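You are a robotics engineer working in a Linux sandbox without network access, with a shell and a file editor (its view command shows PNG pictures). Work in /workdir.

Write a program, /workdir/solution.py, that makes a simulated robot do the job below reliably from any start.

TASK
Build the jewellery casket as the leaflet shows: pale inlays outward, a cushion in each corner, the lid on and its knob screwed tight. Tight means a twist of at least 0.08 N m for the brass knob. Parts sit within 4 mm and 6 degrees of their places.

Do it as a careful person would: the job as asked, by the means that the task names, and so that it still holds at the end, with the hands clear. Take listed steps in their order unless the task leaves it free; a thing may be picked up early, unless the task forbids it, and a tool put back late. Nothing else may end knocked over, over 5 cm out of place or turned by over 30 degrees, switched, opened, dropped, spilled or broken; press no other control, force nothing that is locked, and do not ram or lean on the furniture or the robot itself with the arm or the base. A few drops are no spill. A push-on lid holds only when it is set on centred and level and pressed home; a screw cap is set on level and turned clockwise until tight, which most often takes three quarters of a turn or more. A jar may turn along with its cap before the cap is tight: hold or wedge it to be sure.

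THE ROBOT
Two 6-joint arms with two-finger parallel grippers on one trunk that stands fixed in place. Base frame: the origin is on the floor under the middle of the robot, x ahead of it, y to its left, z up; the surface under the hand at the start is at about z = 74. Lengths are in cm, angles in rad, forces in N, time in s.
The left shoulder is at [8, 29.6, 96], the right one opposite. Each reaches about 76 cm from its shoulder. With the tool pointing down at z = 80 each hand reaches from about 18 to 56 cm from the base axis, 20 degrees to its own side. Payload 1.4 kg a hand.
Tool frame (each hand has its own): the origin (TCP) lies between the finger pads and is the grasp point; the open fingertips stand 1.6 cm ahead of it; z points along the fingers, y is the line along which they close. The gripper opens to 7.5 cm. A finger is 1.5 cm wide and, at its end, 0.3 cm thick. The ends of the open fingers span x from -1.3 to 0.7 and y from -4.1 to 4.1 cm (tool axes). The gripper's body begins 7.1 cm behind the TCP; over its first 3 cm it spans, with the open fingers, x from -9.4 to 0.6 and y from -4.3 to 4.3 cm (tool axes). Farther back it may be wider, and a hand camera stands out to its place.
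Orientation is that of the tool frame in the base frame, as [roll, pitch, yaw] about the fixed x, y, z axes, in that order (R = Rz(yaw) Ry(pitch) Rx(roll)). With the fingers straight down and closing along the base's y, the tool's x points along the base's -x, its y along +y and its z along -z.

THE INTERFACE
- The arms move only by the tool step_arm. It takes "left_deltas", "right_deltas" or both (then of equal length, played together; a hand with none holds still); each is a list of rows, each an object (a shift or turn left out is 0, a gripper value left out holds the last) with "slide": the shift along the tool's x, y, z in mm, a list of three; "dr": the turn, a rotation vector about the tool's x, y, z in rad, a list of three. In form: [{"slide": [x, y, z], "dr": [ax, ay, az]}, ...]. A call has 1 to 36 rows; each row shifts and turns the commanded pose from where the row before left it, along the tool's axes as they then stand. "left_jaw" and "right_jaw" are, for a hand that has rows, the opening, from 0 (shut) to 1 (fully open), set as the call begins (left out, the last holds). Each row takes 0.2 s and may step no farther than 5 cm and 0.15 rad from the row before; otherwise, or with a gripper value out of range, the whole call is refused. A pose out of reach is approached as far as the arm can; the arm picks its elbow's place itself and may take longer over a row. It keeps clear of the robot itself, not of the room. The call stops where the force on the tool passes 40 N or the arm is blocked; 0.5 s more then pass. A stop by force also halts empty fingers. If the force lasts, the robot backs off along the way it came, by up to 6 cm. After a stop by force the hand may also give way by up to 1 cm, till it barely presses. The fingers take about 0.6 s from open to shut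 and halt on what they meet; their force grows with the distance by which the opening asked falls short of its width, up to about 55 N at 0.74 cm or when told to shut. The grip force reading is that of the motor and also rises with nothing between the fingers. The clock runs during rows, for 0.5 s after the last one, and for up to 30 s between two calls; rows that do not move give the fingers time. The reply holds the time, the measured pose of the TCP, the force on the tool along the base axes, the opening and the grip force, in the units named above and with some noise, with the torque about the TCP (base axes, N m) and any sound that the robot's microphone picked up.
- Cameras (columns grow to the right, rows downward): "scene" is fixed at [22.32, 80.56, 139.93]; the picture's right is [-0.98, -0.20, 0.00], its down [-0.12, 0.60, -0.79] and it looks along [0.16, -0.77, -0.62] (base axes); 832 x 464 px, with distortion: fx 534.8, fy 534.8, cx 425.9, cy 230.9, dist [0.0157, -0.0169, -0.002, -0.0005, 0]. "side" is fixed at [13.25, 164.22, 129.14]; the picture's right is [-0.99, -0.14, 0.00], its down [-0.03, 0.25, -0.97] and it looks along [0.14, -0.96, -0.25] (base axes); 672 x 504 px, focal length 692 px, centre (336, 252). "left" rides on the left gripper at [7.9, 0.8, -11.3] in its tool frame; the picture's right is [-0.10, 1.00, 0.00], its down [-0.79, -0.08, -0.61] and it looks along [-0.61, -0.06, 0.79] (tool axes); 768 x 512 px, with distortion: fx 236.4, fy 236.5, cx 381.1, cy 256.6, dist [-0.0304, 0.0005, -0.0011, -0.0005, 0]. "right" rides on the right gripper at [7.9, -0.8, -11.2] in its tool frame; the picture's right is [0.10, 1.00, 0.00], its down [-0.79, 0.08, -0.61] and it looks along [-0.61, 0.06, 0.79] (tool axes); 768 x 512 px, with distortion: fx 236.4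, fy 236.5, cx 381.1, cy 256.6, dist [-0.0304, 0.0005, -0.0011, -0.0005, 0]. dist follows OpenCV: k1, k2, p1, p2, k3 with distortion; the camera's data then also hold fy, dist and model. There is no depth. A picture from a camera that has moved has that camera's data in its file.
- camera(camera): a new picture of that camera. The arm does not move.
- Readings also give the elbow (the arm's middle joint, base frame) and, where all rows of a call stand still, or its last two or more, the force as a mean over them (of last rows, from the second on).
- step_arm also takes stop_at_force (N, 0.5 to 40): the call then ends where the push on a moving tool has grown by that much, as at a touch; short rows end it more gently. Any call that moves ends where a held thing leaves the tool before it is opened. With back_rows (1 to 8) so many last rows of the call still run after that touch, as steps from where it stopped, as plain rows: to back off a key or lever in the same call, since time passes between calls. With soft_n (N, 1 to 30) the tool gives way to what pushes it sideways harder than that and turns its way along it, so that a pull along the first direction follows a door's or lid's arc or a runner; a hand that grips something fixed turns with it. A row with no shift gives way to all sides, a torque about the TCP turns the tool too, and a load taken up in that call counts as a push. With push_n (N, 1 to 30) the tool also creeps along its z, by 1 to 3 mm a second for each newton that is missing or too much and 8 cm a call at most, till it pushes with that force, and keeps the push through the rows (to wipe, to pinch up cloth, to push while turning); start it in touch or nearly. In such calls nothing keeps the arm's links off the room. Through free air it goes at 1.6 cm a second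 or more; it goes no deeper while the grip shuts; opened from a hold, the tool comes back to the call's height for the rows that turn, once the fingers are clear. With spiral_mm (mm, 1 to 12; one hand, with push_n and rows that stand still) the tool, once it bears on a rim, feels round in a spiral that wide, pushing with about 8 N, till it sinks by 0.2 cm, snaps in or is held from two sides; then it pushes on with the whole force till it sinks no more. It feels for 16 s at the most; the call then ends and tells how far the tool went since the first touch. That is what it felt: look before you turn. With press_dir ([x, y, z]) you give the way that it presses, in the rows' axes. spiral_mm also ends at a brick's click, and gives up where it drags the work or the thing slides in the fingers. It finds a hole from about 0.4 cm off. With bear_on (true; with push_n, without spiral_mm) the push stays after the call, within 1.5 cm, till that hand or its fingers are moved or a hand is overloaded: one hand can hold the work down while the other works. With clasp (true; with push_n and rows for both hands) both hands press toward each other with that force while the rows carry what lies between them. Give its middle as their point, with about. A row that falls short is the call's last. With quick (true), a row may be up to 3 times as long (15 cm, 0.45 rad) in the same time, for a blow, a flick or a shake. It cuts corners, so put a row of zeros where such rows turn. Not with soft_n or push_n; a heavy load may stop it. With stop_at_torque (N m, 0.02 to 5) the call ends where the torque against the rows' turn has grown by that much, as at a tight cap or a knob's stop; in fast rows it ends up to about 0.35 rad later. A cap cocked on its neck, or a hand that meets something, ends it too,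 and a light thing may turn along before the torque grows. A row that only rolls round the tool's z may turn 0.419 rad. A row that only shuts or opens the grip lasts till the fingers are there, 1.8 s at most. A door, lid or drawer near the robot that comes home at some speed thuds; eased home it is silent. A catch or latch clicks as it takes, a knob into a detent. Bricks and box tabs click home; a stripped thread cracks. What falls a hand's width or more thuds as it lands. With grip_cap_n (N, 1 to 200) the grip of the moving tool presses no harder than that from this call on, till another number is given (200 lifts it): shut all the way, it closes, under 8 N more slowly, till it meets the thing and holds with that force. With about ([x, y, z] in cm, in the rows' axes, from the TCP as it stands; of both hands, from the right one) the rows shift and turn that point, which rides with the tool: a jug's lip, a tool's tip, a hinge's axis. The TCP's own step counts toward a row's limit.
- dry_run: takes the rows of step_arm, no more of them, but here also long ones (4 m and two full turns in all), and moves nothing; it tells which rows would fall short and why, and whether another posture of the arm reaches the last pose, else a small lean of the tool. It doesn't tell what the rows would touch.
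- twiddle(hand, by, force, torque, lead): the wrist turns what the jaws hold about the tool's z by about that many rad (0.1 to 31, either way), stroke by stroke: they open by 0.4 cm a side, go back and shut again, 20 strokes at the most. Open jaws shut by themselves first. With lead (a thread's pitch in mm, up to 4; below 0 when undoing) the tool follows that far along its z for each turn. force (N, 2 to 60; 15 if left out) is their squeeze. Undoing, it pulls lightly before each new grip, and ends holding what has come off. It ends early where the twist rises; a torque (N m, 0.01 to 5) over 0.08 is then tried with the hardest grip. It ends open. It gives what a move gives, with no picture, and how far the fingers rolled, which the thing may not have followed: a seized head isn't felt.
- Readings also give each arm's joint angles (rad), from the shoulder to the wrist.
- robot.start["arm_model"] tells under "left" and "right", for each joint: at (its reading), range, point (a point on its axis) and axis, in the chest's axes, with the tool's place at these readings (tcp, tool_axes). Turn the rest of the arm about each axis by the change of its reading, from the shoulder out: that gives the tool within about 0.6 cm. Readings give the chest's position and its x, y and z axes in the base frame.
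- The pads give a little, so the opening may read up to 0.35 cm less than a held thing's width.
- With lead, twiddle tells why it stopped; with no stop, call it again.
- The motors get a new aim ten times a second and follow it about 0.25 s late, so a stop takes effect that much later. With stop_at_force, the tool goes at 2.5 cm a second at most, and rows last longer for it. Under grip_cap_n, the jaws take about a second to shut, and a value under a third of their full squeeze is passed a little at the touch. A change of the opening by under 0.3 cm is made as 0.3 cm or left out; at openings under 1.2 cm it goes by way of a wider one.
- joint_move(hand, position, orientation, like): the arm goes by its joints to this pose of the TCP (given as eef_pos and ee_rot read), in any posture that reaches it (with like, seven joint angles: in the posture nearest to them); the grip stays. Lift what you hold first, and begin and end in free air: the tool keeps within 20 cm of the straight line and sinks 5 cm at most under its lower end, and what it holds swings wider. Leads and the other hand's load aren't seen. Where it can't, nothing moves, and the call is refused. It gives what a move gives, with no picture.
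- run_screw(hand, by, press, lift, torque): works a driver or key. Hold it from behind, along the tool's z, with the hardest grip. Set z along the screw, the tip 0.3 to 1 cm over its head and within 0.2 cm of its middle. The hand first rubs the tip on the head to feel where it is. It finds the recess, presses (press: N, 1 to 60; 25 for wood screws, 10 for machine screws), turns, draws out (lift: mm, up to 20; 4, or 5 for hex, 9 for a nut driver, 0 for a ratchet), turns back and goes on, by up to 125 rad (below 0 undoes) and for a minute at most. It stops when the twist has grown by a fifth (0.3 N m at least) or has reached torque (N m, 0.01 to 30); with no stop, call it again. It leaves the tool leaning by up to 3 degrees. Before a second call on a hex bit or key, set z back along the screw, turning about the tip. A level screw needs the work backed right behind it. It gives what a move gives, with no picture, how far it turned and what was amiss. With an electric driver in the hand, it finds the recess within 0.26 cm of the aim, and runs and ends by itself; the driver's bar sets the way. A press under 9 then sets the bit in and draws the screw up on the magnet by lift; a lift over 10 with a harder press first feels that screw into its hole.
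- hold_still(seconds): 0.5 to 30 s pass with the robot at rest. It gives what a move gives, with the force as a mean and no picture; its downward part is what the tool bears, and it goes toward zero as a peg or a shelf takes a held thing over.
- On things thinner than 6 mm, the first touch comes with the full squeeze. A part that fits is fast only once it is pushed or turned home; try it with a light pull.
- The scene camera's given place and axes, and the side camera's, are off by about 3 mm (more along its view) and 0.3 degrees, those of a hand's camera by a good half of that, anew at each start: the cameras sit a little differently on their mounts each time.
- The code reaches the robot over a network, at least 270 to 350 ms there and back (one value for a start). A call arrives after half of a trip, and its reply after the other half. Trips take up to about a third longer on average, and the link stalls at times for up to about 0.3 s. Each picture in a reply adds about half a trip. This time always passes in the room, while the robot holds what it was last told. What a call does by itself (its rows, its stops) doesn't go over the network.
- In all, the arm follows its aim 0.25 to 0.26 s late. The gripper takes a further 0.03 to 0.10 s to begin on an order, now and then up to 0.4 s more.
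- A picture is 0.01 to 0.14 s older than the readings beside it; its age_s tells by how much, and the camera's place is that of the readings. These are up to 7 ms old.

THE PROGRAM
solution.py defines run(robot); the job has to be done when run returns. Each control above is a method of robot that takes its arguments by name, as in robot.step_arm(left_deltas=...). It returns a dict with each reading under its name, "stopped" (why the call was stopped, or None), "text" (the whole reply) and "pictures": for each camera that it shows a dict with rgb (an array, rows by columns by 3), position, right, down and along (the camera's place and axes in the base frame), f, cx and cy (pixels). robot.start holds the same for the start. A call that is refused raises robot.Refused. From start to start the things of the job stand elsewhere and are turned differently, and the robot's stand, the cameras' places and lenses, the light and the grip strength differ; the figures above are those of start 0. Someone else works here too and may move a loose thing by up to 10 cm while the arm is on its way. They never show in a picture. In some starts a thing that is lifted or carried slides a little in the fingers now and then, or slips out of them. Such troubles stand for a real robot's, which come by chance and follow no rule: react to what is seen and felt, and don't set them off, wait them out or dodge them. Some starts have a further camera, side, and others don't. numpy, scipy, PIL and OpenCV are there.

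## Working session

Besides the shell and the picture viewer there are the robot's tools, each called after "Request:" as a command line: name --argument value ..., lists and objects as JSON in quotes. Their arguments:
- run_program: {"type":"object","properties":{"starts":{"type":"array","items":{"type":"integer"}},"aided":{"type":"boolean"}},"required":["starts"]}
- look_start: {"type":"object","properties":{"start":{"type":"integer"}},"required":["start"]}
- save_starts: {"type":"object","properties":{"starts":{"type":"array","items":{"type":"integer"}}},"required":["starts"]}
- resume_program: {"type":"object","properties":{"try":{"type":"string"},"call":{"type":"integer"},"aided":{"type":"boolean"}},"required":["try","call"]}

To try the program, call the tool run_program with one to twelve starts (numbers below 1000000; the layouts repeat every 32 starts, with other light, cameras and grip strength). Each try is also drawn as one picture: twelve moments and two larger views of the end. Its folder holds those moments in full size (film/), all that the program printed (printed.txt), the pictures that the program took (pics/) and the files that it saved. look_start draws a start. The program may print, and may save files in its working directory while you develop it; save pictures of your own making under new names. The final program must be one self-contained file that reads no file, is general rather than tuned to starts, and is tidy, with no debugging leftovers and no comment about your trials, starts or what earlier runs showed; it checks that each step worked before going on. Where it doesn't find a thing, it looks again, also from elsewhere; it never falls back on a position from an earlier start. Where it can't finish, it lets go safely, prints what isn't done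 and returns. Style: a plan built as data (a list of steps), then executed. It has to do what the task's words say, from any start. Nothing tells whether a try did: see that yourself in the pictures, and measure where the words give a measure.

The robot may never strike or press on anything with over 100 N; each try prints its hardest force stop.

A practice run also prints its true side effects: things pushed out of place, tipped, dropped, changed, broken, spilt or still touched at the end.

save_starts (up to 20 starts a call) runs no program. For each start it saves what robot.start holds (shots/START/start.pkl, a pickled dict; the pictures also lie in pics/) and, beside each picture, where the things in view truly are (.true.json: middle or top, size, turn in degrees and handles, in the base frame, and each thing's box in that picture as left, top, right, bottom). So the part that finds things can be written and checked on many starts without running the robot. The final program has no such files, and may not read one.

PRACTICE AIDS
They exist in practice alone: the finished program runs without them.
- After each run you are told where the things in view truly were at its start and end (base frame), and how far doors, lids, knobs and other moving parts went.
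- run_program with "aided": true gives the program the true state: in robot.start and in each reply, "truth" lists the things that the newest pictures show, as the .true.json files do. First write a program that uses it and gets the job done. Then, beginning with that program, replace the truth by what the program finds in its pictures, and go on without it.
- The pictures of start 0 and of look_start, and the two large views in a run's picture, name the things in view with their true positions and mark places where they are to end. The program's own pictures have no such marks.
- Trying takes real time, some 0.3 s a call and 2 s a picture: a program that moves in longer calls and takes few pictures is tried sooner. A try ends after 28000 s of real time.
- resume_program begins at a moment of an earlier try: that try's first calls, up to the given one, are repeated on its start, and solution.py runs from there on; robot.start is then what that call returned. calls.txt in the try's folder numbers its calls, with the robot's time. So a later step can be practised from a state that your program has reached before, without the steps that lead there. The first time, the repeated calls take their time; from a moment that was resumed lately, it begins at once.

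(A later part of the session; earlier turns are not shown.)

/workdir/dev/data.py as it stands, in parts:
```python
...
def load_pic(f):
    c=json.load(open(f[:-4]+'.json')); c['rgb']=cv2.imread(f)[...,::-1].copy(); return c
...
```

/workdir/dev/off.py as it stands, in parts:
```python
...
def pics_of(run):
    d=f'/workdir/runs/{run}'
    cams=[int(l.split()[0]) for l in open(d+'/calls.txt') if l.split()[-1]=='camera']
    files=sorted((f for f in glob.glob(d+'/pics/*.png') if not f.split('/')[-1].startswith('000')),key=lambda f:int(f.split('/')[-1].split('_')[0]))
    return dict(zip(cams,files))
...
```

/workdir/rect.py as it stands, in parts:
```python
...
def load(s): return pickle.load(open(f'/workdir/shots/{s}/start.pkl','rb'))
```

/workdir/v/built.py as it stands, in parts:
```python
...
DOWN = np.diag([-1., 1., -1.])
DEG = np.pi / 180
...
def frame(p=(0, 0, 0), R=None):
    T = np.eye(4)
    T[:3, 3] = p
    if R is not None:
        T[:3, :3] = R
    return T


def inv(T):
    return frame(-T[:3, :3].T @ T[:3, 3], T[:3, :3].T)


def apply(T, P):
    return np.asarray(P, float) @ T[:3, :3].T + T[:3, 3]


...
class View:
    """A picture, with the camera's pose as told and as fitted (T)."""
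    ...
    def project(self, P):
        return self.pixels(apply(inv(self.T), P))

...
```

```bash
cd /workdir && sed -n 185,320p src/find.py && cat dev/grv.py dev/srch.py dev/cy.py dev/off.py dev/ed.py
```

```text
def grounded(S, body, bodies):
    """Whether a body reaches down to the ground."""
    P = apply(body.T, body.shape.P)
    return (P[:, 2] - ground(S, P, bodies)).min() < 0.9


def upright(T):
    return T[2, 2] > 0.9


def fallen(body):
    return body.name in ('post', 'knob') and not upright(body.T)


def lying(shape, place, yaw, lift=0., roll=0.):
    """The pose of a post or the knob that lies with its middle over a place on the ground, its top end lifted so far."""
    half, tall = shape.P[:, 0].max(), shape.bounds[1, 2]
    return frame(place + (half + 2.1 * lift) * Z, rz(yaw) @ ry(np.pi / 2 - lift) @ rz(roll)) @ frame(-tall / 2 * Z)


def resting_poses(S, body, bodies, closely=False):
    """The ways that a thing which was only roughly found may lie; a toppled knob is told only if seen closely."""
    T, middle = body.T, body.middle()
    places = [np.r_[middle[:2], level] for level in np.unique(ground(S, middle + turned([(1.2, 0)]), bodies))]
    if body.name == 'post' and fallen(body):
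        yaws = np.arctan2(T[1, 2], T[0, 2]) + grid((0, np.pi), (-0.1, 0, 0.1)).sum(1)
        lifts = (0, 0.15, 0.35, 0.6) if apply(inv(S), middle)[0] > MAT_X[1] else (0,)
        return [T] + [lying(POST, *way) for way in product(places, yaws, lifts) if way[2] < 0.2 or np.cos(way[1]) > 0.5]
    if body.name == 'knob':
        toppled = [lying(KNOB, place, yaw * DEG) for place in places for yaw in range(0, 360, 10) if closely]
        return [frame(place) for place in places] + toppled
    if body.name == 'post':
        return [frame(place, T[:3, :3] @ rz(a)) for place in places for a in np.arange(4) * np.pi / 8]
    rim = apply(T, turned([(3.2, 0)]))
    fall = ((ground(S, rim).mean() - ground(S, rim))[:, None] * (rim - T[:3, 3])).sum(0)
    leans = [T]
    if fall.any():
        leans.append(frame(np.r_[T[:2, 3], 74.8], expm(0.4 * unit(np.cross(Z, fall))) @ T[:3, :3]))
    return [lean @ frame(R=rz(a)) for lean in leans for a in np.arange(5) * np.pi / 10]


def turn_by_grooves(post, views, bodies, evidence):
    """Turns a post about its axis by quarters till its grooves are where the views have uneven faces.

    The evidence from earlier views is a vector toward the grooved faces; the post keeps the sum in its own frame.
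    """
    across, others = (-0.66, 0.66, -0.24, 0, 0.24), [b for b in bodies if b is not post]
    patches = [(grid((-POST_HALF,), across, np.arange(2, 5.8, 0.6)), -X), (grid((-0.74, -0.66), across, (POST_TALL,)), Z)]
    turns = [post.T @ frame(R=rz(k * np.pi / 2)) for k in range(4)]
    for T, view, (patch, normal) in product(turns, views, patches):
        P, eye = apply(T, patch), view.T[:3, 3]
        facing = unit(eye - P.mean(0)) @ T[:3, :3] @ normal
        if facing > 0.2 and view.shows(P).all() and (cast(others, eye, P - eye)[0] > 1).all():
            uv, rim = view.project(P), np.abs(patch[:, 1]) > 0.5
            tones = tone(view.sample(uv[None])[0])
            middle = [tones[patch[:, 1] == a].mean(0) - tones[rim].mean(0) for a in across[2:]]
            size = np.linalg.norm(uv[patch[:, 1] == across[0]] - uv[patch[:, 1] == across[1]], axis=1).mean()
            uneven = ramp(np.linalg.norm(middle, axis=1).mean(), 0.02, 0.25) - 0.25
            evidence = evidence - ramp(size, 3, 15) * facing * uneven * T[:3, 0]
    post.T = min(turns, key=lambda T: evidence @ T[:3, :2] @ (1, 1))
    post.grooves = (evidence @ post.T[:3, :3]).clip(-1, 0) * (1, 1, 0)


def onto_button(cushion, view, bodies, reach=1.0):
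    """Shifts a cushion in the plane of its top till its brass button is where a view has it; tells whether it has."""
    top = grid(*[np.arange(-reach, reach + 0.01, 0.05)] * 2, (CUSHION_TALL + 0.14,))
    rings = turned([(0.08, 0), (0.17, 0), (0.62, 0)])[::5]
    P, eye = apply(cushion.T, top), view.T[:3, 3]
    top = top[view.shows(P) & (cast([b for b in bodies if b is not cushion], eye, P - eye)[0] > 1)]
    if not len(top):
        return False
    colours = np.log(view.sample(view.project(apply(cushion.T, top[:, None] + rings))) + 8)
    pallor = colours[..., 1] - colours[..., 0]
    contrast = pallor[:, :16].mean(1) - np.sort(pallor[:, 16:], 1)[:, -2]
    weight = (contrast - 0.6 * contrast.max()).clip(0) * (np.linalg.norm(top - top[contrast.argmax()], axis=1) < 0.4)
    note('button', contrast.max(), 10 * top[contrast.argmax(), :2])  # dev
    if contrast.max() > 0.25:
        cushion.T = cushion.T @ frame(weight @ top * (1, 1, 0) / weight.sum())
    return contrast.max() > 0.25


def scatter(span, step=0.15):
    return grid(*[np.arange(-span, span + 0.01, step)] * 2, (0,))


def stand_on_ground(S, body, views, bodies, sigma):
    """Finds whether a thing that stands near the edge of the mat is on it or beside it."""
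    T, fits = body.T, []
    if set(ground(S, T[:3, 3] + turned([(1.5, 0)]))) == {TABLE_Z, MAT_Z}:
        for level in TABLE_Z, MAT_Z:
            best_fit(body, views, bodies, [frame((*T[:2, 3], level), T[:3, :3])], scatter(1.35), sigma)
            borne = level in ground(S, body.T[:3, 3] + turned([(0.15, 0)]))
            fits.append((borne, agreement(body, views, bodies)[0][0], body.T))
        note('levels', [(f[0], round(f[1]), apply(inv(S), f[2][:3, 3])) for f in fits])  # dev
        body.T = max(fits, key=lambda fit: fit[:2])[2]


def on_the_ground(T, shift=0.4, turn=0.3):
    """How far a thing at T may be off that can only have slid and turned on the ground."""
    return np.kron(np.eye(2), T[:3, :3].T) * (shift, shift, 0.025, 0.004, 0.004, turn)


def refine(S, body, views, bodies, starts=None, span=0.3):
    """Fits a strewn thing to the views, from the best of some poses and of shifts within a span."""
    views = [view for view in views if view.shows(apply(body.T, grid(*body.shape.bounds.T))).any()]
    sigma = [0.5, 0.5, 0.3, 0.2, 0.2, 0.3] if body.name == 'cushion' else on_the_ground
    if body.name == 'post' and fallen(body) and all(view.sure for view in views):
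        sigma = [0.3, 0.3, 0.5, 0.12, 0.12, 0.05]
    evidence = body.T[:3, :3] @ body.grooves
    best_fit(body, views, bodies, starts or [body.T], scatter(span), sigma, 5)
    if body.name != 'cushion' and upright(body.T):
        stand_on_ground(S, body, views, bodies, sigma)
    if body.name == 'post':
        turn_by_grooves(body, views, bodies, evidence)
        align(body, views, bodies, [body], sigma, (2,))
    if body.name == 'cushion':
        level = flat_level(S, body.middle())
        if level:
            flat = [frame((*body.middle()[:2], level), rz(heading(body.T) + turn)) for turn in (-0.3, 0, 0.3)]
            best_fit(body, views, bodies, flat, scatter(0.9), [0.3, 0.3, 0.01, 0.003, 0.003, 0.3], 2)
    body.merit = merit(body, views, bodies)


def find_loose(S, views, bodies, name, shape, count):
    """Up to so many things of that name that the views show and that are not among the bodies yet."""
    sights, found = [(view, clues(view, bodies)) for view in views], []
    for T, score in islice(candidates(S, sights, bodies, name), 2 * count + 7):
        body = Body(name, shape, T)
        if score < 0.1 or len(found) >= count and score + 0.8 < found[count - 1][0]:
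            break
        known = bodies + [b for _, b in found]
        refine(S, body, views, known + [body], resting_poses(S, body, known), 1.35)
        note('candidate', name, score, body.merit, body.grooves, apply(inv(S), body.middle()), body.T[2, 2], grounded(S, body, known), overlaps(body, known))  # dev
        if body.merit > 0.04 and grounded(S, body, known) and not overlaps(body, known):
            found = sorted(found + [(score + 2.5 * body.merit, body)], key=lambda f: -f[0])
    return [body for _, body in found[:count]]
from off import *
import find
def evid(post,views,bodies):
    """zero-prior evidence in the post's own frame (negative x and y = as assumed)"""
    p=Body('post',POST,post.T); others=[b for b in bodies if b is not post]
    across=(-0.66,0.66,-0.24,0,0.24); out=[]
    for patch,normal in [(grid((-POST_HALF,),across,np.arange(2,5.8,0.6)),-X),(grid((-0.74,-0.66),across,(POST_TALL,)),Z)]:
        e=np.zeros(3)
        for T,view in product([p.T@frame(R=rz(k*np.pi/2)) for k in range(4)],views):
            P,eye=apply(T,patch),view.T[:3,3]; facing=unit(eye-P.mean(0))@T[:3,:3]@normal
            if facing>0.2 and view.shows(P).all() and (cast(others,eye,P-eye)[0]>1).all():
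                uv,rim=view.project(P),np.abs(patch[:,1])>0.5; tones=tone(view.sample(uv[None])[0])
                middle=[tones[patch[:,1]==a].mean(0)-tones[rim].mean(0) for a in across[2:]]
                size=np.linalg.norm(uv[patch[:,1]==across[0]]-uv[patch[:,1]==across[1]],axis=1).mean()
                e=e-ramp(size,3,15)*facing*(ramp(np.linalg.norm(middle,axis=1).mean(),0.02,0.25)-0.25)*T[:3,0]
        out.append((e@post.T[:3,:3])[:2])
    return np.array(out)
if __name__=='__main__':
    F=pics_of('041_start6029'); S=find_bench(View(load_pic(F[1]))); W=World(S); g=None
    for c,gap in ():
        c=min((k for k in F if 'scene' not in F[k]),key=lambda k:abs(k-c)); v=hand_view(F[c],W,gap)
        b=Body('post',POST,S@KINDS['post'].seats[3]); m=fit_in_place(b,[v],W.bodies+[b],on_the_ground(b.T,.15,.05))
        print(c,F[c][-14:],np.round(v.share,2),'merit %.2f'%m,'faces, top',evid(b,[v],W.bodies+[b]).ravel().round(2),'eye',(v.T[:3,3]-b.T[:3,3]).round(0))
    rows=[]
    for d in sorted(glob.glob('/workdir/runs/03[349]_*')):
        run=d.split('/')[-1]
        if not os.path.exists(d+'/log.pkl') or not glob.glob(d+'/pics/*.png'): continue
        N=pickle.load(open(d+'/log.pkl','rb'))['notes']
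        cks=[(c,a[1]) for c,a,k in N if a[0]=='CHECKPOINT']; lp=[c for c,n in cks if n=='long panel']
        if not lp or not os.path.exists(f'{d}/ck{lp[0]:04d}.pkl'): continue
        J=load_ck(f'{d}/ck{lp[0]:04d}.pkl'); W=J['world']; last=max(c for c,n in cks if c<lp[0])
        moved_mat=any(n=='mat' and c==last for c,n in cks)
        V=[v for v in load_run(run,lambda x:lp[0]-(0 if moved_mat else 11)<x<=lp[0]+22)['views'] if v.what[0]=='look']
        for v in V:
            for b in W.fitted('post'):
                b.T=b.seat; eye=v.T[:3,3]-apply(b.T,POST_TALL*Z)
                if np.linalg.norm(eye)>26 or not v.shows(apply(b.T,POST_TALL*Z)[None])[0]: continue
                m=fit_in_place(b,[v],W.bodies,on_the_ground(b.T,.05,.02)); e=evid(b,[v],W.bodies)
                rows.append((run[-4:],v.call,unit(eye)[2],np.linalg.norm(eye),m,*e.ravel()))
    pickle.dump(rows,open('../v/groove_rows.pkl','wb')); A=np.array([r[2:] for r in rows]); print(len(A))
    for lo,hi in ((0,.5),(.5,.65),(.65,.8),(.8,1)):
        s=A[(A[:,0]>lo)&(A[:,0]<=hi)]
        if len(s): print(lo,hi,len(s),'faces',np.percentile(s[:,3:5],[5,50,95,100]).round(2),'top',np.percentile(s[:,5:7],[5,50,95,100]).round(2),'sum',np.percentile(s[:,3:5]+s[:,5:7],[5,50,95,100]).round(2))
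import sys; sys.path.insert(0,'/workdir/src')
import numpy as np, work
from work import Search, CLEARANCE
def trial(mk,true,rng,half,n=20):
    for go in range(2):
        s=mk(go)
        for a in range(n):
            w=s.best(); landed=w+rng.normal(size=3)*(0.045,0.045,0.002); seen=landed+rng.normal(size=3)*(0.015,0.015,0.001)
            off=np.abs(landed-true)
            if (off[:2]+off[2]*half[::-1]<CLEARANCE).all(): return go*n+a+1
            s.blocked(seen)
    return 99
def mk_scale(half,scales,mix=None):
    def mk(go):
        s=Search(half); s.guesses=s.guesses*(scales[go],scales[go],1)
        if mix: s.guesses[::mix[0],:2]*=mix[1]
        return s
    return mk
half=np.full(2,0.43)
for name,mk,n in (('1,4',mk_scale(half,(1,4)),20),('1.3,4',mk_scale(half,(1.3,4)),18),('1,6',mk_scale(half,(1,6)),20),('1,4 n12',mk_scale(half,(1,4)),12)):
    out=[]
    for r in (0.03,0.07,0.12,0.18,0.25):
        rng=np.random.default_rng(1); res=[]
        for k in range(14):
            a=rng.uniform(0,6.28); res.append(trial(mk,np.array([r*np.cos(a),r*np.sin(a),0]),rng,half,n))
        res=np.array(res); out.append('%.1fmm: med %2d fail %2d'%(r*10,np.median(res),(res==99).sum()))
    print(name.ljust(12),' | '.join(out),flush=True)
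"""Cushion yaw in the hand and after release in run 041, against the truth."""
from off import *
TRUE={6017:((53.5,-9.2,-1.6),[(56.4,-4.1,-179),(56.0,-14.7,-92),(50.6,-4.0,86),(50.5,-14.3,3)]),
6019:((48.3,.8,-1.5),[(51.1,6,179),(50.6,-4.7,-92),(45.4,6.1,-2),(45.3,-4.5,-92)]),
6024:((48.3,-4.3,-1.6),[(45.4,1.1,-6)]),
6027:((53.4,0,-.2),[(56,5.3,0),(50.9,5.3,-87),(50.5,-5.3,-3),(55.9,-5.4,-90)]),
6037:((48.8,-.1,0),[(51.5,5.2,94),(51.4,-5.5,91),(46,-5.5,0),(45.8,5,92)]),
6040:((41.8,9.9,-1.5),[(39,15.3,88),(44.6,15.3,86),(44.4,4.6,91),(38.8,4.7,177)]),
6041:((58,5.6,-.7),[(60.5,10.7,0),(55,.2,5),(55.2,10.8,-2),(60.8,.3,-107)]),
6047:((48.8,-.5,-.2),[(45.9,-5.9,88),(51.4,4.8,89),(51.5,-5.6,89),(45.9,4.6,-2)])}
def built_world(S):
    W=World(S); W.bodies=[b for b in W.bodies if b.name in('table','bench','platform','lid')]
    for n in ('post','long panel','short panel','long divider','cross divider'):
        for s in KINDS[n].seats: b=Body(n,KINDS[n].shape,S@s); b.seat=b.T; W.bodies.append(b)
    return W
out=[]
for st,((bx,by,ba),cs) in TRUE.items():
    run=f'041_start{st}'; F=pics_of(run); C=[l.split() for l in open(f'/workdir/runs/{run}/calls.txt')]; kind={int(c[0]):c[-1] for c in C}
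    sc=[c for c in F if 'scene' in F[c]]
    # cushion placings: hand look+scene, 2 calls, hand look+scene, then many steps and a hand look whose camera is near the box
    S=None
    for a,b in zip(sc,sc[1:]):
        if b-a!=3: continue
        nxt=min(c for c in F if c>b); j=json.load(open(F[b-1][:-3]+'json')); 
        if 'scene' in F[nxt] or nxt<600: continue
        im=View(load_pic(F[b-1])); px=im.rgb[250:330,340:420].reshape(-1,3).astype(float); red=((px[:,0]>1.9*px[:,1])&(px[:,2]>0.85*px[:,1])).mean()
        if red<.35: continue
        if S is None: S=find_bench(View(load_pic(F[max(c for c in sc if c<a)]))); W=built_world(S)
        v=hand_view(F[b-1],W,4.3); pad=apply(v.tool,(0,0,1.35)); seat=min((S@s for s in KINDS['cushion'].seats),key=lambda T:np.linalg.norm((T[:3,3]-pad)[:2]))
        rel=apply(inv(S),seat[:3,3]); t=[c for c in cs if (c[0]-bx)*rel[0]>0 and (c[1]-by)*rel[1]>0]; true=((t[0][2]-ba+45)%90-45) if t else np.nan
        v2=hand_view(F[nxt],W,0); out.append(dict(st=st,call=b,S=S,seat=seat,true=true,held=(F[b-1],v.T,v.tool),after=(F[nxt],v2.T,v2.tool),n=nxt-b))
        print(st,b,rel[:2].round(),'true',round(true,1),'calls',nxt-b,np.round(v.share,2),np.round(v2.share,2),flush=True)
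pickle.dump(out,open('../v/cy.pkl','wb'))
"""Offline views of a run without notes."""
from data import *
from work import *
STATE['quiet']=True
def pics_of(run):
    d=f'/workdir/runs/{run}'
    cams=[int(l.split()[0]) for l in open(d+'/calls.txt') if l.split()[-1]=='camera']
    files=sorted((f for f in glob.glob(d+'/pics/*.png') if not f.split('/')[-1].startswith('000')),key=lambda f:int(f.split('/')[-1].split('_')[0]))
    return dict(zip(cams,files))
def hand_view(f,W,gap=1.7,guess=None):
    v=View(load_pic(f)); side=1 if 'left' in f else -1
    R=np.array([[-0.10*side,1,0],[-0.79,-0.08*side,-0.61],[-0.61,-0.06*side,0.79]]).T; U,_,V=np.linalg.svd(R)
    mount=frame(CAMERA_PLACE*(1,side,1),U@V); tool=v.told@inv(mount)
    v.mask_out([apply(tool,P) for P in gripper_solids(gap)],9)
    firm=[b for b in W.bodies if b.firm]
    if guess is None: aim_roughly(v,W.bodies)
    else: v.T=guess@v.told
    v.share=align(v,[v],W.bodies,firm,[1,1,1,.1,.1,.1],(24,12,6,3,2,2)); v.tool=v.T@inv(mount); return v
def sub(f,a,b,n=1):
    f='/workdir/src/'+f+'.py'; s=open(f).read(); assert s.count(a)>=1,(f,a); assert n==0 or s.count(a)==1,(f,a,'many'); open(f,'w').write(s.replace(a,b))
def span(f,a,b,new):
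    f='/workdir/src/'+f+'.py'; s=open(f).read(); i=s.index(a); j=s.index(b,i) if b else len(s); open(f,'w').write(s[:i]+new+s[j:])
```

```bash
cd /workdir && cat src/devtools.py v/stub.py dev/data.py dev/sheet.py; nproc; free -g | head -2; df -h /workdir | tail -1
```

```text
"""Development only: logging. Lines that end in '# dev' are stripped by build.py."""
import numpy as np, pickle, time, zlib
np.set_printoptions(precision=2,suppress=True,linewidth=200)
MM=np.array([10,10,10,57.3,57.3,57.3])
NOTES=[]; STATE=dict(calls=0,shots=0,quiet=False)
def note(*a,**k):
    if 'view' in k:
        v=k.pop('view'); k['T']=v.T.copy(); k['mask']=zlib.compress(np.packbits(v.mask).tobytes()); k['shot']=STATE['shots']; v.call=STATE['calls']
    if 'body' in k:
        b=k.pop('body'); k['name']=b.name; k['pose']=b.T.copy(); k['of_shot']=STATE['shots']
    NOTES.append((STATE['calls'],a,k))
    if not STATE['quiet']:
        with open('notes.txt','a') as f: print(f"[{STATE['calls']}]",*[round(float(x),3) if isinstance(x,(float,np.floating)) else x for x in a],file=f)
class Spy:
    def __init__(s,robot): s._r=robot; s.start=robot.start; s.Refused=robot.Refused; s.log=[]
    def __getattr__(s,n):
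        if n.startswith('__'): raise AttributeError(n)
        f=getattr(s._r,n)
        def g(**k):
            STATE['calls']+=1; STATE['shots']+=n=='camera'; r=f(**k); s.log.append((n,k,{a:b for a,b in r.items() if a!='pictures'}))
            t=[l for l in r['text'].split('\n') if not l.startswith(('stops so far','time_s','left_','right_','chest','left joints','right joints'))]
            if n not in('camera','dry_run') and t or 'short' in r['text']: note('TEXT',t)
            return r
        return g
    def save(s): pickle.dump(dict(log=s.log,start=s.start,notes=NOTES),open('log.pkl','wb'))
class _P(pickle.Pickler):
    def persistent_id(s,o):
        if isinstance(o,Spy): return 'robot'
        if type(o).__name__=='Shape':
            import kit; return [n for n,v in vars(kit).items() if v is o][0]
        if type(o).__name__=='View': return 'view'
def checkpoint(job,label=''):
    note('CHECKPOINT',label)
    if label==STATE.get('stop'): job.world=None; job.busy=[]; raise RuntimeError('dev stop')
    with open(f"ck{STATE['calls']:04d}.pkl",'wb') as f: _P(f).dump(job.__dict__)
def restore(job,robot):
    import kit,json
    if robot.start['time_s']<1: return False
    conf=json.load(open('/workdir/resume.json')); path=conf['file']; STATE['stop']=conf.get('stop')
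    class U(pickle.Unpickler):
        def persistent_load(s,n): return robot if n=='robot' else None if n=='view' else getattr(kit,n)
    job.__dict__.update(U(open(path,'rb')).load()); STATE['calls']=int(path[-8:-4])
    for b in job.world.bodies: b.__dict__.setdefault('stops',[])
    for h in job.hands: h.__dict__.setdefault('drift',1)
    return True
import sys; sys.path.insert(0,'/workdir/src'); from job import *
from dbg import *
from hand import *
import glob,os,sys,json
sys.path.insert(0,'/workdir')
from truth import things
STATE['quiet']=True
def load_pic(f):
    c=json.load(open(f[:-4]+'.json')); c['rgb']=cv2.imread(f)[...,::-1].copy(); return c
def load_run(d,calls=None):
    L=pickle.load(open(f'/workdir/runs/{d}/log.pkl','rb')); views=[]
    files=[f for f in sorted(glob.glob(f'/workdir/runs/{d}/pics/*.png'),key=lambda f:int(os.path.basename(f).split('_')[0]))]
    first=os.path.basename(files[0]).split('_')[0]; files=[f for f in files if os.path.basename(f).split('_')[0]!=first or not L['start']['pictures']]
    for c,a,k in L['notes']:
        if ('pic' in k or 'shot' in k) and (calls is None or calls(c)):
            v=View(k['pic'] if 'pic' in k else load_pic(files[k['shot']-1])); v.T=k['T']; m=k['mask'] if 'pic' in k else np.frombuffer(zlib.decompress(k['mask']),np.uint8)
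            v.mask=np.unpackbits(m)[:v.h*v.w].reshape(v.h,v.w)>0; v.call=c; v.what=a; v.k=k; views.append(v)
    L['views']=views; return L
def true_base(s):
    lid=[x for x in things(s%32) if x['name']=='casket lid'][0]['centre']; return np.array([lid[0]-3.7,lid[1]+25,0])
def bgr(v): return (255*(v.rgb/255)**.7).astype(np.uint8)[...,::-1].copy()
def bench_of(L): return find_bench(View(L['start']['pictures']['scene']))
def true_loose(s,S):
    """True things expressed in the frame in which the run saw the bench (upright ones only are exact)."""
    M=S@frame(-true_base(s)); out=[]
    for t in things(s%32):
        if t['name']=='corner post': out.append(('post',M@frame(t['centre'],rz(t['yaw']*DEG)),t))
        if 'cushion' in t['name']: out.append(('cushion',M@frame(t['centre'],rz(t['yaw']*DEG)),t))
    return out
RUNS=[d for d in sorted(os.listdir('/workdir/runs')) if d[:3] in('009','010')]
def crop(v,P,cm=9,W=220,gamma=.8):
    C=apply(inv(v.T),P); c=v.project(P); s=W/(cm*v.f[0]/max(C[2],1))
    im=cv2.warpAffine(v.rgb.astype(np.float32),np.array([[s,0,W/2-s*c[0]],[0,s,W/2-s*c[1]]]),(W,W),flags=cv2.INTER_CUBIC)
    return (255*(im.clip(0,255)/255)**gamma).astype(np.uint8)[...,::-1].copy()
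def load_ck(f):
    import kit, job
    class U(pickle.Unpickler):
        def persistent_load(s,n): return None if n in('robot','view') else getattr(kit,n)
    J=U(open(f,'rb')).load()
    for b in J['world'].bodies: b.__dict__.setdefault('stops',[])
    return J
"""sheet.py run cam x y z half_cm ncols calls... : crops of the pictures nearest to those calls, about a point."""
import sys,glob,json,numpy as np,cv2
run,cam=sys.argv[1:3]; P=np.array(list(map(float,sys.argv[3:6]))); half=float(sys.argv[6]); nc=int(sys.argv[7])
d=f'/workdir/runs/{run}'
cams=[int(l.split()[0]) for l in open(d+'/calls.txt') if l.split()[-1]=='camera']
files=sorted((f for f in glob.glob(d+'/pics/*.png') if not f.split('/')[-1].startswith('000')),key=lambda f:int(f.split('/')[-1].split('_')[0]))
pics=[(c,f) for c,f in zip(cams,files) if f.endswith(cam+'.png')]
pics.sort(); sel=[]
for a in sys.argv[8:]:
    if ':' in a:
        lo,hi=map(int,a.split(':')); sel+=[p for p in pics if lo<=p[0]<=hi]
    else: sel.append(min(pics,key=lambda p:abs(p[0]-int(a))))
S=1260//nc; tiles=[]
for c,f in sel:
    j=json.load(open(f[:-3]+'json')); im=cv2.imread(f); v=P-j['position']; z=max(v@j['along'],3)
    u=j['cx']+j['f']*(v@j['right'])/z; w=j['cy']+j['f']*(v@j['down'])/z; r=j['f']*half/z
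    M=np.array([[S/2/r,0,S/2-u*S/2/r],[0,S/2/r,S/2-w*S/2/r]]); t=cv2.warpAffine(im,M,(S,S),flags=cv2.INTER_CUBIC)
    t=(255*(t/255.)**0.7).astype(np.uint8); cv2.putText(t,str(c),(3,14),0,0.5,(0,255,255),1); tiles.append(t)
while len(tiles)%nc: tiles.append(np.zeros((S,S,3),np.uint8))
cv2.imwrite('/workdir/v/a.png',np.vstack([np.hstack(tiles[i:i+nc]) for i in range(0,len(tiles),nc)])); print(len(sel))
2
               total        used        free      shared  buff/cache   available
Mem:               3           0           3           0           0           3
/dev/vda        252G   15G   67G  18% /
```

```bash
cd /workdir/dev && cat > t_tmp.py <<'E'
from off import *
run='041_start6041'; F=pics_of(run)
print(' '.join(f"{c}{F[c].split('_')[-1][0]}" for c in F if 640<c<1000))
E
python t_tmp.py; grep -h "dropping" ../runs/039_*/notes.txt | head -50; grep -h -B2 "dropping" ../runs/039_*/notes.txt | grep nudged | head -50
```

```text
643l 646l 648l 653l 654s 657l 658s 660l 661s 664l 670l 675l 676s 678l 681l 690r 693r 695r 700r 701s 704r 705s 707r 708s 728r 731r 740l 743l 745l 750l 751s 754l 755s 757l 758s 771l 774l 784r 787r 789r 794r 795s 798r 799s 801r 802s 825r 828r 838l 841l 847l 852l 853s 856l 857s 859l 860s 870l 873l 882r 885r 890r 895r 896s 899r 900s 902r 903s 907r 909r 913r 914s 921l 924l 927l 932l 933s 936l 937s 939l 940s 943l 949l 952l 954l 962l 970l 978l 987l 995l
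[682] dropping [ 0.07  1.1  33.41  1.03 -0.3   0.37] [0.71 0.71 0.  ]
[723] dropping [-0.27 -1.72 31.   -0.86 -0.18 -0.39] [ 0.71 -0.71  0.  ]
[760] dropping [-1.37  0.62 31.95  0.52  1.49  0.12] [-0.71  0.71  0.  ]
[797] dropping [-3.77 -3.15 28.61 -1.47  1.37 -0.06] [-0.71 -0.71  0.  ]
[933] dropping [ 0.3  -0.89 31.97 -0.39 -0.07 -0.16] [ 0.71 -0.71  0.  ]
[1039] dropping [-0.24  1.83 32.13  0.88  0.25  0.18] [0.71 0.71 0.  ]
[1078] dropping [-1.69 -1.32 31.02 -0.52  1.35 -0.09] [-0.71 -0.71  0.  ]
[1121] dropping [-3.56  2.71 31.02  0.85  1.49 -0.21] [-0.71  0.71  0.  ]
[818] dropping [-0.04  1.07 32.51  0.8  -0.07  0.2 ] [0.73 0.68 0.  ]
[869] dropping [-1.55 -1.7  31.61 -0.81  0.42  0.06] [ 0.68 -0.73  0.  ]
[905] dropping [-2.2  -0.29 28.63  0.16  1.38  0.11] [-0.68  0.73  0.  ]
[947] dropping [-2.74 -1.52 32.16 -0.98  0.81  0.23] [-0.73 -0.68  0.  ]
[752] dropping [-0.46  1.43 32.51  1.1   0.05 -0.03] [0.71 0.7  0.  ]
[795] dropping [ 0.12 -1.07 31.93 -0.89 -0.33 -0.05] [ 0.7  -0.71  0.  ]
[835] dropping [-1.24  0.31 30.47  0.4   1.09  0.19] [-0.7   0.71  0.  ]
[871] dropping [-1.03 -1.84 30.27 -0.64  1.02  0.15] [-0.71 -0.7   0.  ]
[743] dropping [ 0.26  1.37 30.96  0.54 -0.14  0.2 ] [0.73 0.68 0.  ]
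[785] dropping [ 0.26 -1.22 32.18 -0.62  0.03 -0.37] [ 0.68 -0.73  0.  ]
[828] dropping [-3.18  2.44 30.91  0.86  1.07 -0.15] [-0.68  0.73  0.  ]
[865] dropping [-2.21 -2.23 26.64 -1.23  1.21 -0.18] [-0.73 -0.68  0.  ]
[816] dropping [-2.42  2.79 26.74  1.44  0.72 -0.25] [0.74 0.67 0.  ]
[862] dropping [-1.08 -1.35 28.27 -0.86  0.54  0.07] [ 0.67 -0.74  0.  ]
[899] dropping [-2.89 -1.36 29.59 -0.05  1.53 -0.13] [-0.67  0.74  0.  ]
[936] dropping [-2.62 -1.47 30.   -0.99  1.32 -0.03] [-0.74 -0.67  0.  ]
[685] dropping [-0.77 -0.04 29.9   0.25  0.02  0.19] [ 0.71 -0.71  0.  ]
[723] dropping [-1.18  1.93 29.08  1.19  0.4   0.07] [0.71 0.71 0.  ]
[764] dropping [-2.29  0.02 32.32  0.28  0.87 -0.11] [-0.71 -0.71  0.  ]
[802] dropping [-3.18  2.22 28.85  1.13  1.69 -0.03] [-0.71  0.71  0.  ]
[968] dropping [-1.68  2.1  28.14  1.17  0.77  0.01] [0.72 0.69 0.  ]
[1090] dropping [-0.41 -0.18 30.39 -0.43  0.02 -0.39] [ 0.69 -0.72  0.  ]
[1132] dropping [-2.68  2.66 29.42  1.19  1.42  0.17] [-0.69  0.72  0.  ]
[1169] dropping [-1.04 -1.26 29.94 -0.93  1.12  0.35] [-0.72 -0.69  0.  ]
[643] dropping [-0.23 -0.09 31.68  0.28 -0.22  0.05] [ 0.76 -0.66  0.  ]
[684] dropping [-2.1   2.46 27.32  1.29  0.23  0.08] [0.66 0.76 0.  ]
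[725] dropping [-1.53 -1.65 31.18 -0.75  0.82  0.36] [-0.66 -0.76  0.  ]
[762] dropping [-1.99  1.09 31.04  0.64  1.22  0.03] [-0.76  0.66  0.  ]
[813] dropping [ 0.62 -1.58 32.39 -0.68  0.13 -0.45] [ 0.74 -0.68  0.  ]
[853] dropping [-0.16  1.18 31.3   1.19 -0.01  0.08] [0.68 0.74 0.  ]
[894] dropping [-1.96 -1.52 32.95 -0.75  1.13 -0.01] [-0.68 -0.74  0.  ]
[937] dropping [-1.97  1.34 32.61  0.86  0.85  0.03] [-0.74  0.68  0.  ]
[681] nudged 4.3 1.2 1.1 0.9 0.9 1.3 0.8 0.4 hover 6.965
[722] nudged 3.9 1.2 1.0 1.0 0.1 hover 5.692
[759] nudged 4.7 1.4 0.4 hover 8.142
[796] nudged 1.9 0.6 0.0 hover 9.989
[932] nudged 3.3 2.8 1.2 0.8 1.4 1.1 0.3 hover 3.162
[1038] nudged 2.9 1.2 0.2 hover 5.652
[1077] nudged 1.2 0.8 0.4 hover 5.556
[1120] nudged 0.8 0.8 0.7 0.6 1.0 0.5 hover 5.487
[817] nudged 3.9 3.2 1.6 1.6 1.9 0.5 hover 3.744
[868] nudged 3.0 2.8 2.3 1.2 1.5 1.2 0.8 1.2 1.4 1.1 1.0 1.1 0.9 hover 2.995
[904] nudged 4.7 0.1 hover 4.987
[946] nudged 1.2 1.1 1.0 0.9 1.2 0.7 0.6 hover 5.641
[751] nudged 5.0 1.9 2.2 2.7 1.9 0.7 hover 4.596
[794] nudged 3.8 1.2 1.3 1.6 1.0 0.2 hover 4.158
[834] nudged 4.6 ^ 2.7 2.1 0.2 hover 7.613
[870] nudged 0.4 hover 8.97
[742] nudged 4.5 1.4 1.1 0.7 1.0 ^ 1.6 1.0 0.9 0.4 hover 3.64
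[784] nudged 3.9 3.2 0.9 1.1 0.5 hover 4.725
[827] nudged 0.9 0.8 1.7 0.5 hover 5.195
[864] nudged 0.4 hover 9.108
[815] nudged 3.7 0.6 1.0 0.2 hover 6.891
[861] nudged 3.3 0.7 1.4 1.5 ^ 4.2 1.7 1.4 1.1 0.8 hover 7.429
[898] nudged 4.3 3.4 0.4 hover 5.225
[935] nudged 0.1 hover 7.818
[684] nudged 6.1 1.6 2.5 2.5 0.3 hover 2.699
[722] nudged 4.8 1.3 1.1 0.6 hover 7.605
[763] nudged 2.5 1.0 1.0 0.7 0.6 hover 5.217
[801] nudged 1.4 1.3 1.7 0.2 hover 6.753
[967] nudged 5.3 0.4 hover 7.779
[1089] nudged 9.7 1.8 1.7 1.3 0.2 hover 3.729
[1131] nudged 1.2 0.9 1.3 1.3 1.2 1.3 0.8 0.5 hover 6.718
[1168] nudged 0.5 hover 4.469
[642] nudged 12.3 ^ 1.2 1.8 0.5 hover 7.533
[683] nudged 5.3 2.7 1.7 1.9 ^ 3.3 2.9 0.5 hover 4.481
[724] nudged 1.3 ^ 0.3 hover 4.642
[761] nudged 0.4 hover 6.568
[812] nudged 2.1 1.4 1.6 0.9 2.1 0.4 hover 9.812
[852] nudged 4.6 0.6 0.1 hover 5.587
[893] nudged 1.8 1.3 0.2 hover 7.457
[936] nudged 2.0 1.9 0.8 0.9 0.7 0.6 hover 3.365
```

```bash
cd /workdir/dev && python - <<'E'
s=open('cy.py').read()
a=s.index("        im=View(load_pic(F[b-1]))"); b=s.index("        if S is None")
s=s[:a]+"        if nxt+3 not in F or 'scene' in F[nxt+3] or nxt+1 in F or nxt+4 in F or a-4 not in sc and a-5 not in sc: continue\n"+s[b:]
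s=s.replace("        rel=apply(inv(S),seat[:3,3]);","        if np.linalg.norm((seat[:3,3]-pad)[:2])>1.5 or not 82<pad[2]<85: continue\n        rel=apply(inv(S),seat[:3,3]);")
open('cy.py','w').write(s)
E
time python cy.py
```

```text
6017 694 [3. 5.] true 2.6 calls 11 [  0.87 508.  ] [  0.92 580.  ]
6017 734 [ 3. -5.] true -0.4 calls 9 [  0.73 214.  ] [  0.85 295.  ]
6017 774 [-3.  5.] true -2.4 calls 8 [  0.91 718.  ] [  0.9 691. ]
6017 813 [-3. -5.] true 4.6 calls 6 [  0.8 191. ] [  0.75 259.  ]
6019 699 [3. 5.] true 0.5 calls 10 [  0.85 242.  ] [  0.81 237.  ]
6019 739 [ 3. -5.] true -0.5 calls 9 [  0.88 320.  ] [  0.88 381.  ]
6019 776 [-3.  5.] true -0.5 calls 8 [  0.92 680.  ] [  0.94 709.  ]
6019 814 [-3. -5.] true -0.5 calls 9 [  0.75 189.  ] [  0.9 337. ]
6024 674 [3. 5.] true nan calls 21 [  0.72 266.  ] [  0.93 499.  ]
6024 723 [ 3. -5.] true nan calls 17 [  0.83 228.  ] [  0.88 310.  ]
6024 769 [-3.  5.] true -4.4 calls 12 [  0.88 694.  ] [  0.88 675.  ]
6024 810 [-3. -5.] true nan calls 7 [  0.73 191.  ] [  0.82 284.  ]
6027 763 [ 3. -5.] true 0.2 calls 8 [  0.81 285.  ] [  0.77 367.  ]
6027 802 [3. 5.] true 0.2 calls 9 [  0.82 236.  ] [  0.81 246.  ]
6027 841 [-3. -5.] true -2.8 calls 9 [  0.82 198.  ] [  0.77 295.  ]
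6027 878 [-3.  5.] true 3.2 calls 12 [  0.87 622.  ] [  0.86 494.  ]
6037 1327 [3. 5.] true 4 calls 10 [  0.73 204.  ] [ 0.25 81.  ]
6037 1408 [-3.  5.] true 2 calls 15 [ 0.34 76.  ] [ 0.2 63. ]
6040 1218 [3. 5.] true -2.5 calls 9 [  0.85 236.  ] [  0.88 339.  ]
6040 1347 [ 3. -5.] true 2.5 calls 7 [  0.87 448.  ] [  0.88 519.  ]
6040 1384 [-3.  5.] true -0.5 calls 8 [  0.91 222.  ] [  0.89 262.  ]
6040 1421 [-3. -5.] true -1.5 calls 9 [  0.87 574.  ] [  0.86 646.  ]
6041 708 [ 3. -5.] true -16.3 calls 20 [  0.83 323.  ] [  0.83 448.  ]
6041 758 [3. 5.] true 0.7 calls 13 [  0.87 263.  ] [  0.89 357.  ]
6041 802 [-3. -5.] true 5.7 calls 23 [  0.83 242.  ] [  0.91 388.  ]
6041 860 [-3.  5.] true -1.3 calls 10 [  0.86 237.  ] [  0.84 276.  ]Traceback (most recent call last):
  File "/workdir/dev/cy.py", line 27, in <module>
    if S is None: S=find_bench(View(load_pic(F[max(c for c in sc if c<a)]))); W=built_world(S)
                                                                                ~~~~~~~~~~~^^^
  File "/workdir/dev/cy.py", line 12, in built_world
    W=World(S); W.bodies=[b for b in W.bodies if b.name in('table','bench','platform','lid')]
  File "/workdir/src/room.py", line 45, in __init__
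    self.S, self.bodies = S, [*kit_as_laid_out(S), Body('platform', PLATFORM, np.eye(4))]
                               ~~~~~~~~~~~~~~~^^^
  File "/workdir/src/find.py", line 12, in kit_as_laid_out
    racked = [Body(name, shape, S @ frame((RACK_X - k * RACK_PITCH, RACK_Y, MAT_Z)), True)
                                ~~^~~~~~~~~~~~~~~~~~~~~~~~~~~~~~~~~~~~~~~~~~~~~~~~~
ValueError: matmul: Input operand 0 does not have enough dimensions (has 0, gufunc core with signature (n?,k),(k,m?)->(n?,m?) requires 1)

real	0m21.610s
user	0m21.033s
sys	0m0.305s
```

```bash
cd /workdir/dev && sed -i 's/^        if S is None: S=find_bench(View(load_pic(F\[max(c for c in sc if c<a)\]))); W=built_world(S)/        if S is None:\n            S=next(x for x in (find_bench(View(load_pic(F[c]))) for c in sorted((c for c in sc if c<a),reverse=True)) if x is not None); W=built_world(S)/' cy.py && python cy.py | tail -4 && cat > t_tmp.py <<'E'
from off import *
D=pickle.load(open('../v/cy.pkl','rb'))
def ortho(f,T,C,z,half=3.6,n=300):
    v=View(load_pic(f)); v.T=T; g=np.linspace(half,-half,n); P=np.stack([*np.meshgrid(g,g,indexing='ij'),np.full((n,n),z)],-1)
    uv=v.project(apply(C,P.reshape(-1,3))).reshape(n,n,2).astype(np.float32)
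    im=cv2.remap(v.rgb.astype(np.float32),uv[...,0],uv[...,1],cv2.INTER_CUBIC).clip(0,255)
    return (255*(im/255)**.6).astype(np.uint8)[...,::-1].copy()
sel=[d for d in D if (d['st'],d['call']) in ((6041,708),(6041,802),(6017,813),(6019,739))]
rows=[[],[]]
for d in sel:
    f,T,tool=d['held']; pad=apply(tool,(0,0,1.35)); C=frame(pad,d['seat'][:3,:3])
    rows[0].append(ortho(f,T,C,0.6)); f,T,tool=d['after']; rows[1].append(ortho(f,T,d['seat'],2.8))
    cv2.putText(rows[0][-1],f"{d['st']} {d['call']} true {d['true']:.0f}",(3,14),0,.5,(0,255,255),1)
    print(d['st'],d['call'],'tool',np.round(Rotation.from_matrix(d['held'][2][:3,:3]@DOWN).as_euler('xyz')/DEG),f[-14:],apply(inv(d['seat']),pad).round(2))
cv2.imwrite('../v/a.png',np.vstack([np.hstack(r) for r in rows]))
E
python t_tmp.py
```

```text
6047 676 [3. 5.] true -0.8 calls 9 [  0.86 261.  ] [  0.79 250.  ]
6047 716 [ 3. -5.] true -0.8 calls 8 [  0.83 257.  ] [  0.81 349.  ]
6047 752 [-3.  5.] true -1.8 calls 9 [  0.92 664.  ] [  0.92 683.  ]
6047 790 [-3. -5.] true -1.8 calls 10 [  0.78 182.  ] [  0.8 294. ]
6017 813 tool [-0. -1. 86.] /853_right.png [0.16 0.42 6.55]
6019 739 tool [ -0. -20.  88.] /783_right.png [-0.25  0.44  6.93]
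6041 708 tool [  1. -31.  -1.] /762_right.png [0.72 0.36 7.1 ]
6041 802 tool [ -0. -20.  90.] /860_right.png [0.09 0.35 6.34]
```

View /workdir/v/a.png

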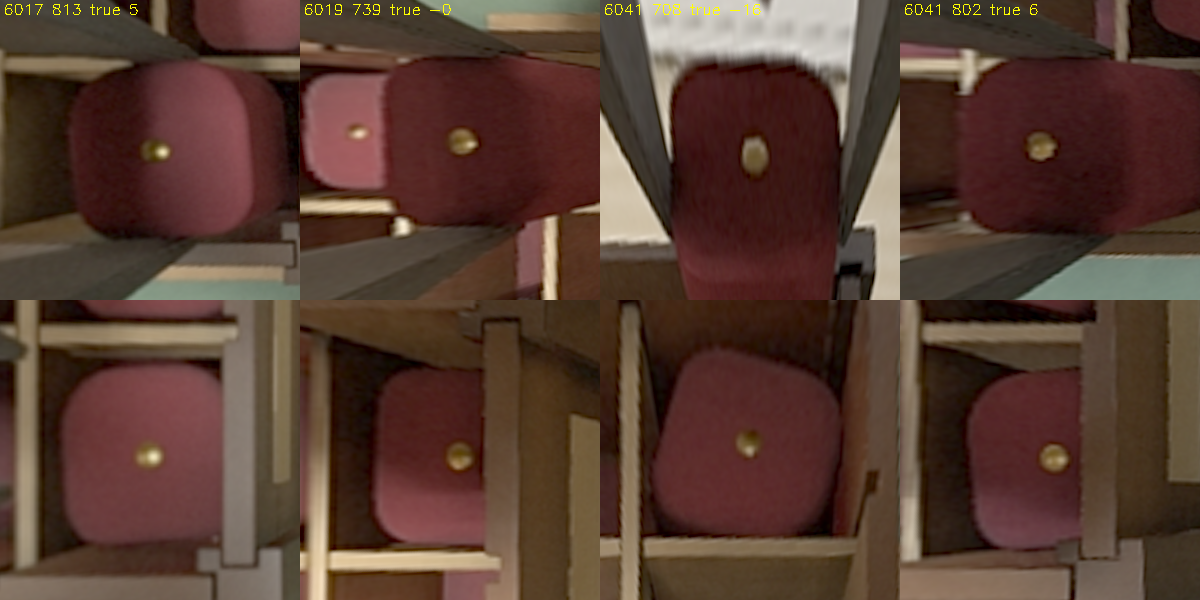

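```bash
cd /workdir/dev && ls -lat --time-style=full-iso | head -12; cat land.py | head -50; cat t_tmp.py > /dev/null
```

```text
total 272
-rw-r--r-- 1 agent agent  1075 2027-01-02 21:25:50.144701148 +0000 t_tmp.py
drwxr-xr-x 3 agent agent  4096 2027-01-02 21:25:25.879968954 +0000 .
-rw-r--r-- 1 agent agent  2576 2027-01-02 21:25:25.879968954 +0000 cy.py
-rw-r--r-- 1 agent agent  3173 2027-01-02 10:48:29.402891564 +0000 grv.py
-rw-r--r-- 1 agent agent  3196 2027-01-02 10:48:15.292302689 +0000 e_tmp.py
-rw-r--r-- 1 agent agent   654 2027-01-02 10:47:16.748476754 +0000 e_tmp2.py
-rw-r--r-- 1 agent agent   972 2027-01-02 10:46:04.024297891 +0000 off.py
-rw-r--r-- 1 agent agent  1408 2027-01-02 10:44:47.649857301 +0000 sheet.py
-rw-r--r-- 1 agent agent  1251 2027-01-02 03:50:31.063998459 +0000 srch.py
-rw-r--r-- 1 agent agent  1234 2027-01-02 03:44:58.407374453 +0000 ws.py
-rw-r--r-- 1 agent agent  1159 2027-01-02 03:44:56.339374378 +0000 st.py
from data import *
from plan import KINDS
import re
rows=[]
for d in sorted(glob.glob(f'/workdir/runs/{sys.argv[1]}_*')):
    N=pickle.load(open(d+'/log.pkl','rb'))['notes']; slid=0
    for i,(c,a,k) in enumerate(N):
        if a[0]=='move': slid=0; n=0
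        if a[0]=='EVENT' and a[1]=='slid': slid+=a[5][2]
        if a[0]=='landed' and isinstance(a[1],str):
            seen=a[4]; name=k['name']; half=KINDS[name].shape.bounds[1,1]
            nxt=[x for x in N[i+1:i+25]]; pushed=next(x[1][1] for x in nxt if x[1][0]=='pushed'); j=next(j for j,x in enumerate(nxt) if x[1][0]=='pushed')
            left=nxt[j+1][1][2] if nxt[j+1][1][0]=='sunk' else None
            rows.append((name,d[-4:],c,n,slid,seen,seen[2]+abs(seen[3])/57.3*half*10,pushed,left)); n+=1
pickle.dump(rows,open('/workdir/v/land.pkl','wb'))
for name in sys.argv[2:]:
    print(name)
    for r in sorted([r for r in rows if r[0]==name and r[3]<6],key=lambda r:r[6]):
        print(f' {r[1]} {r[2]} n{r[3]} s{r[4]:.0f} xy {r[5][0]:.1f} {r[5][1]:.1f} z {r[5][2]:.1f} rx {r[5][3]:.1f} hi {r[6]:.1f} push {r[7]:.1f}', '-' if r[8] is None else f'L{r[8]:.0f}')
```

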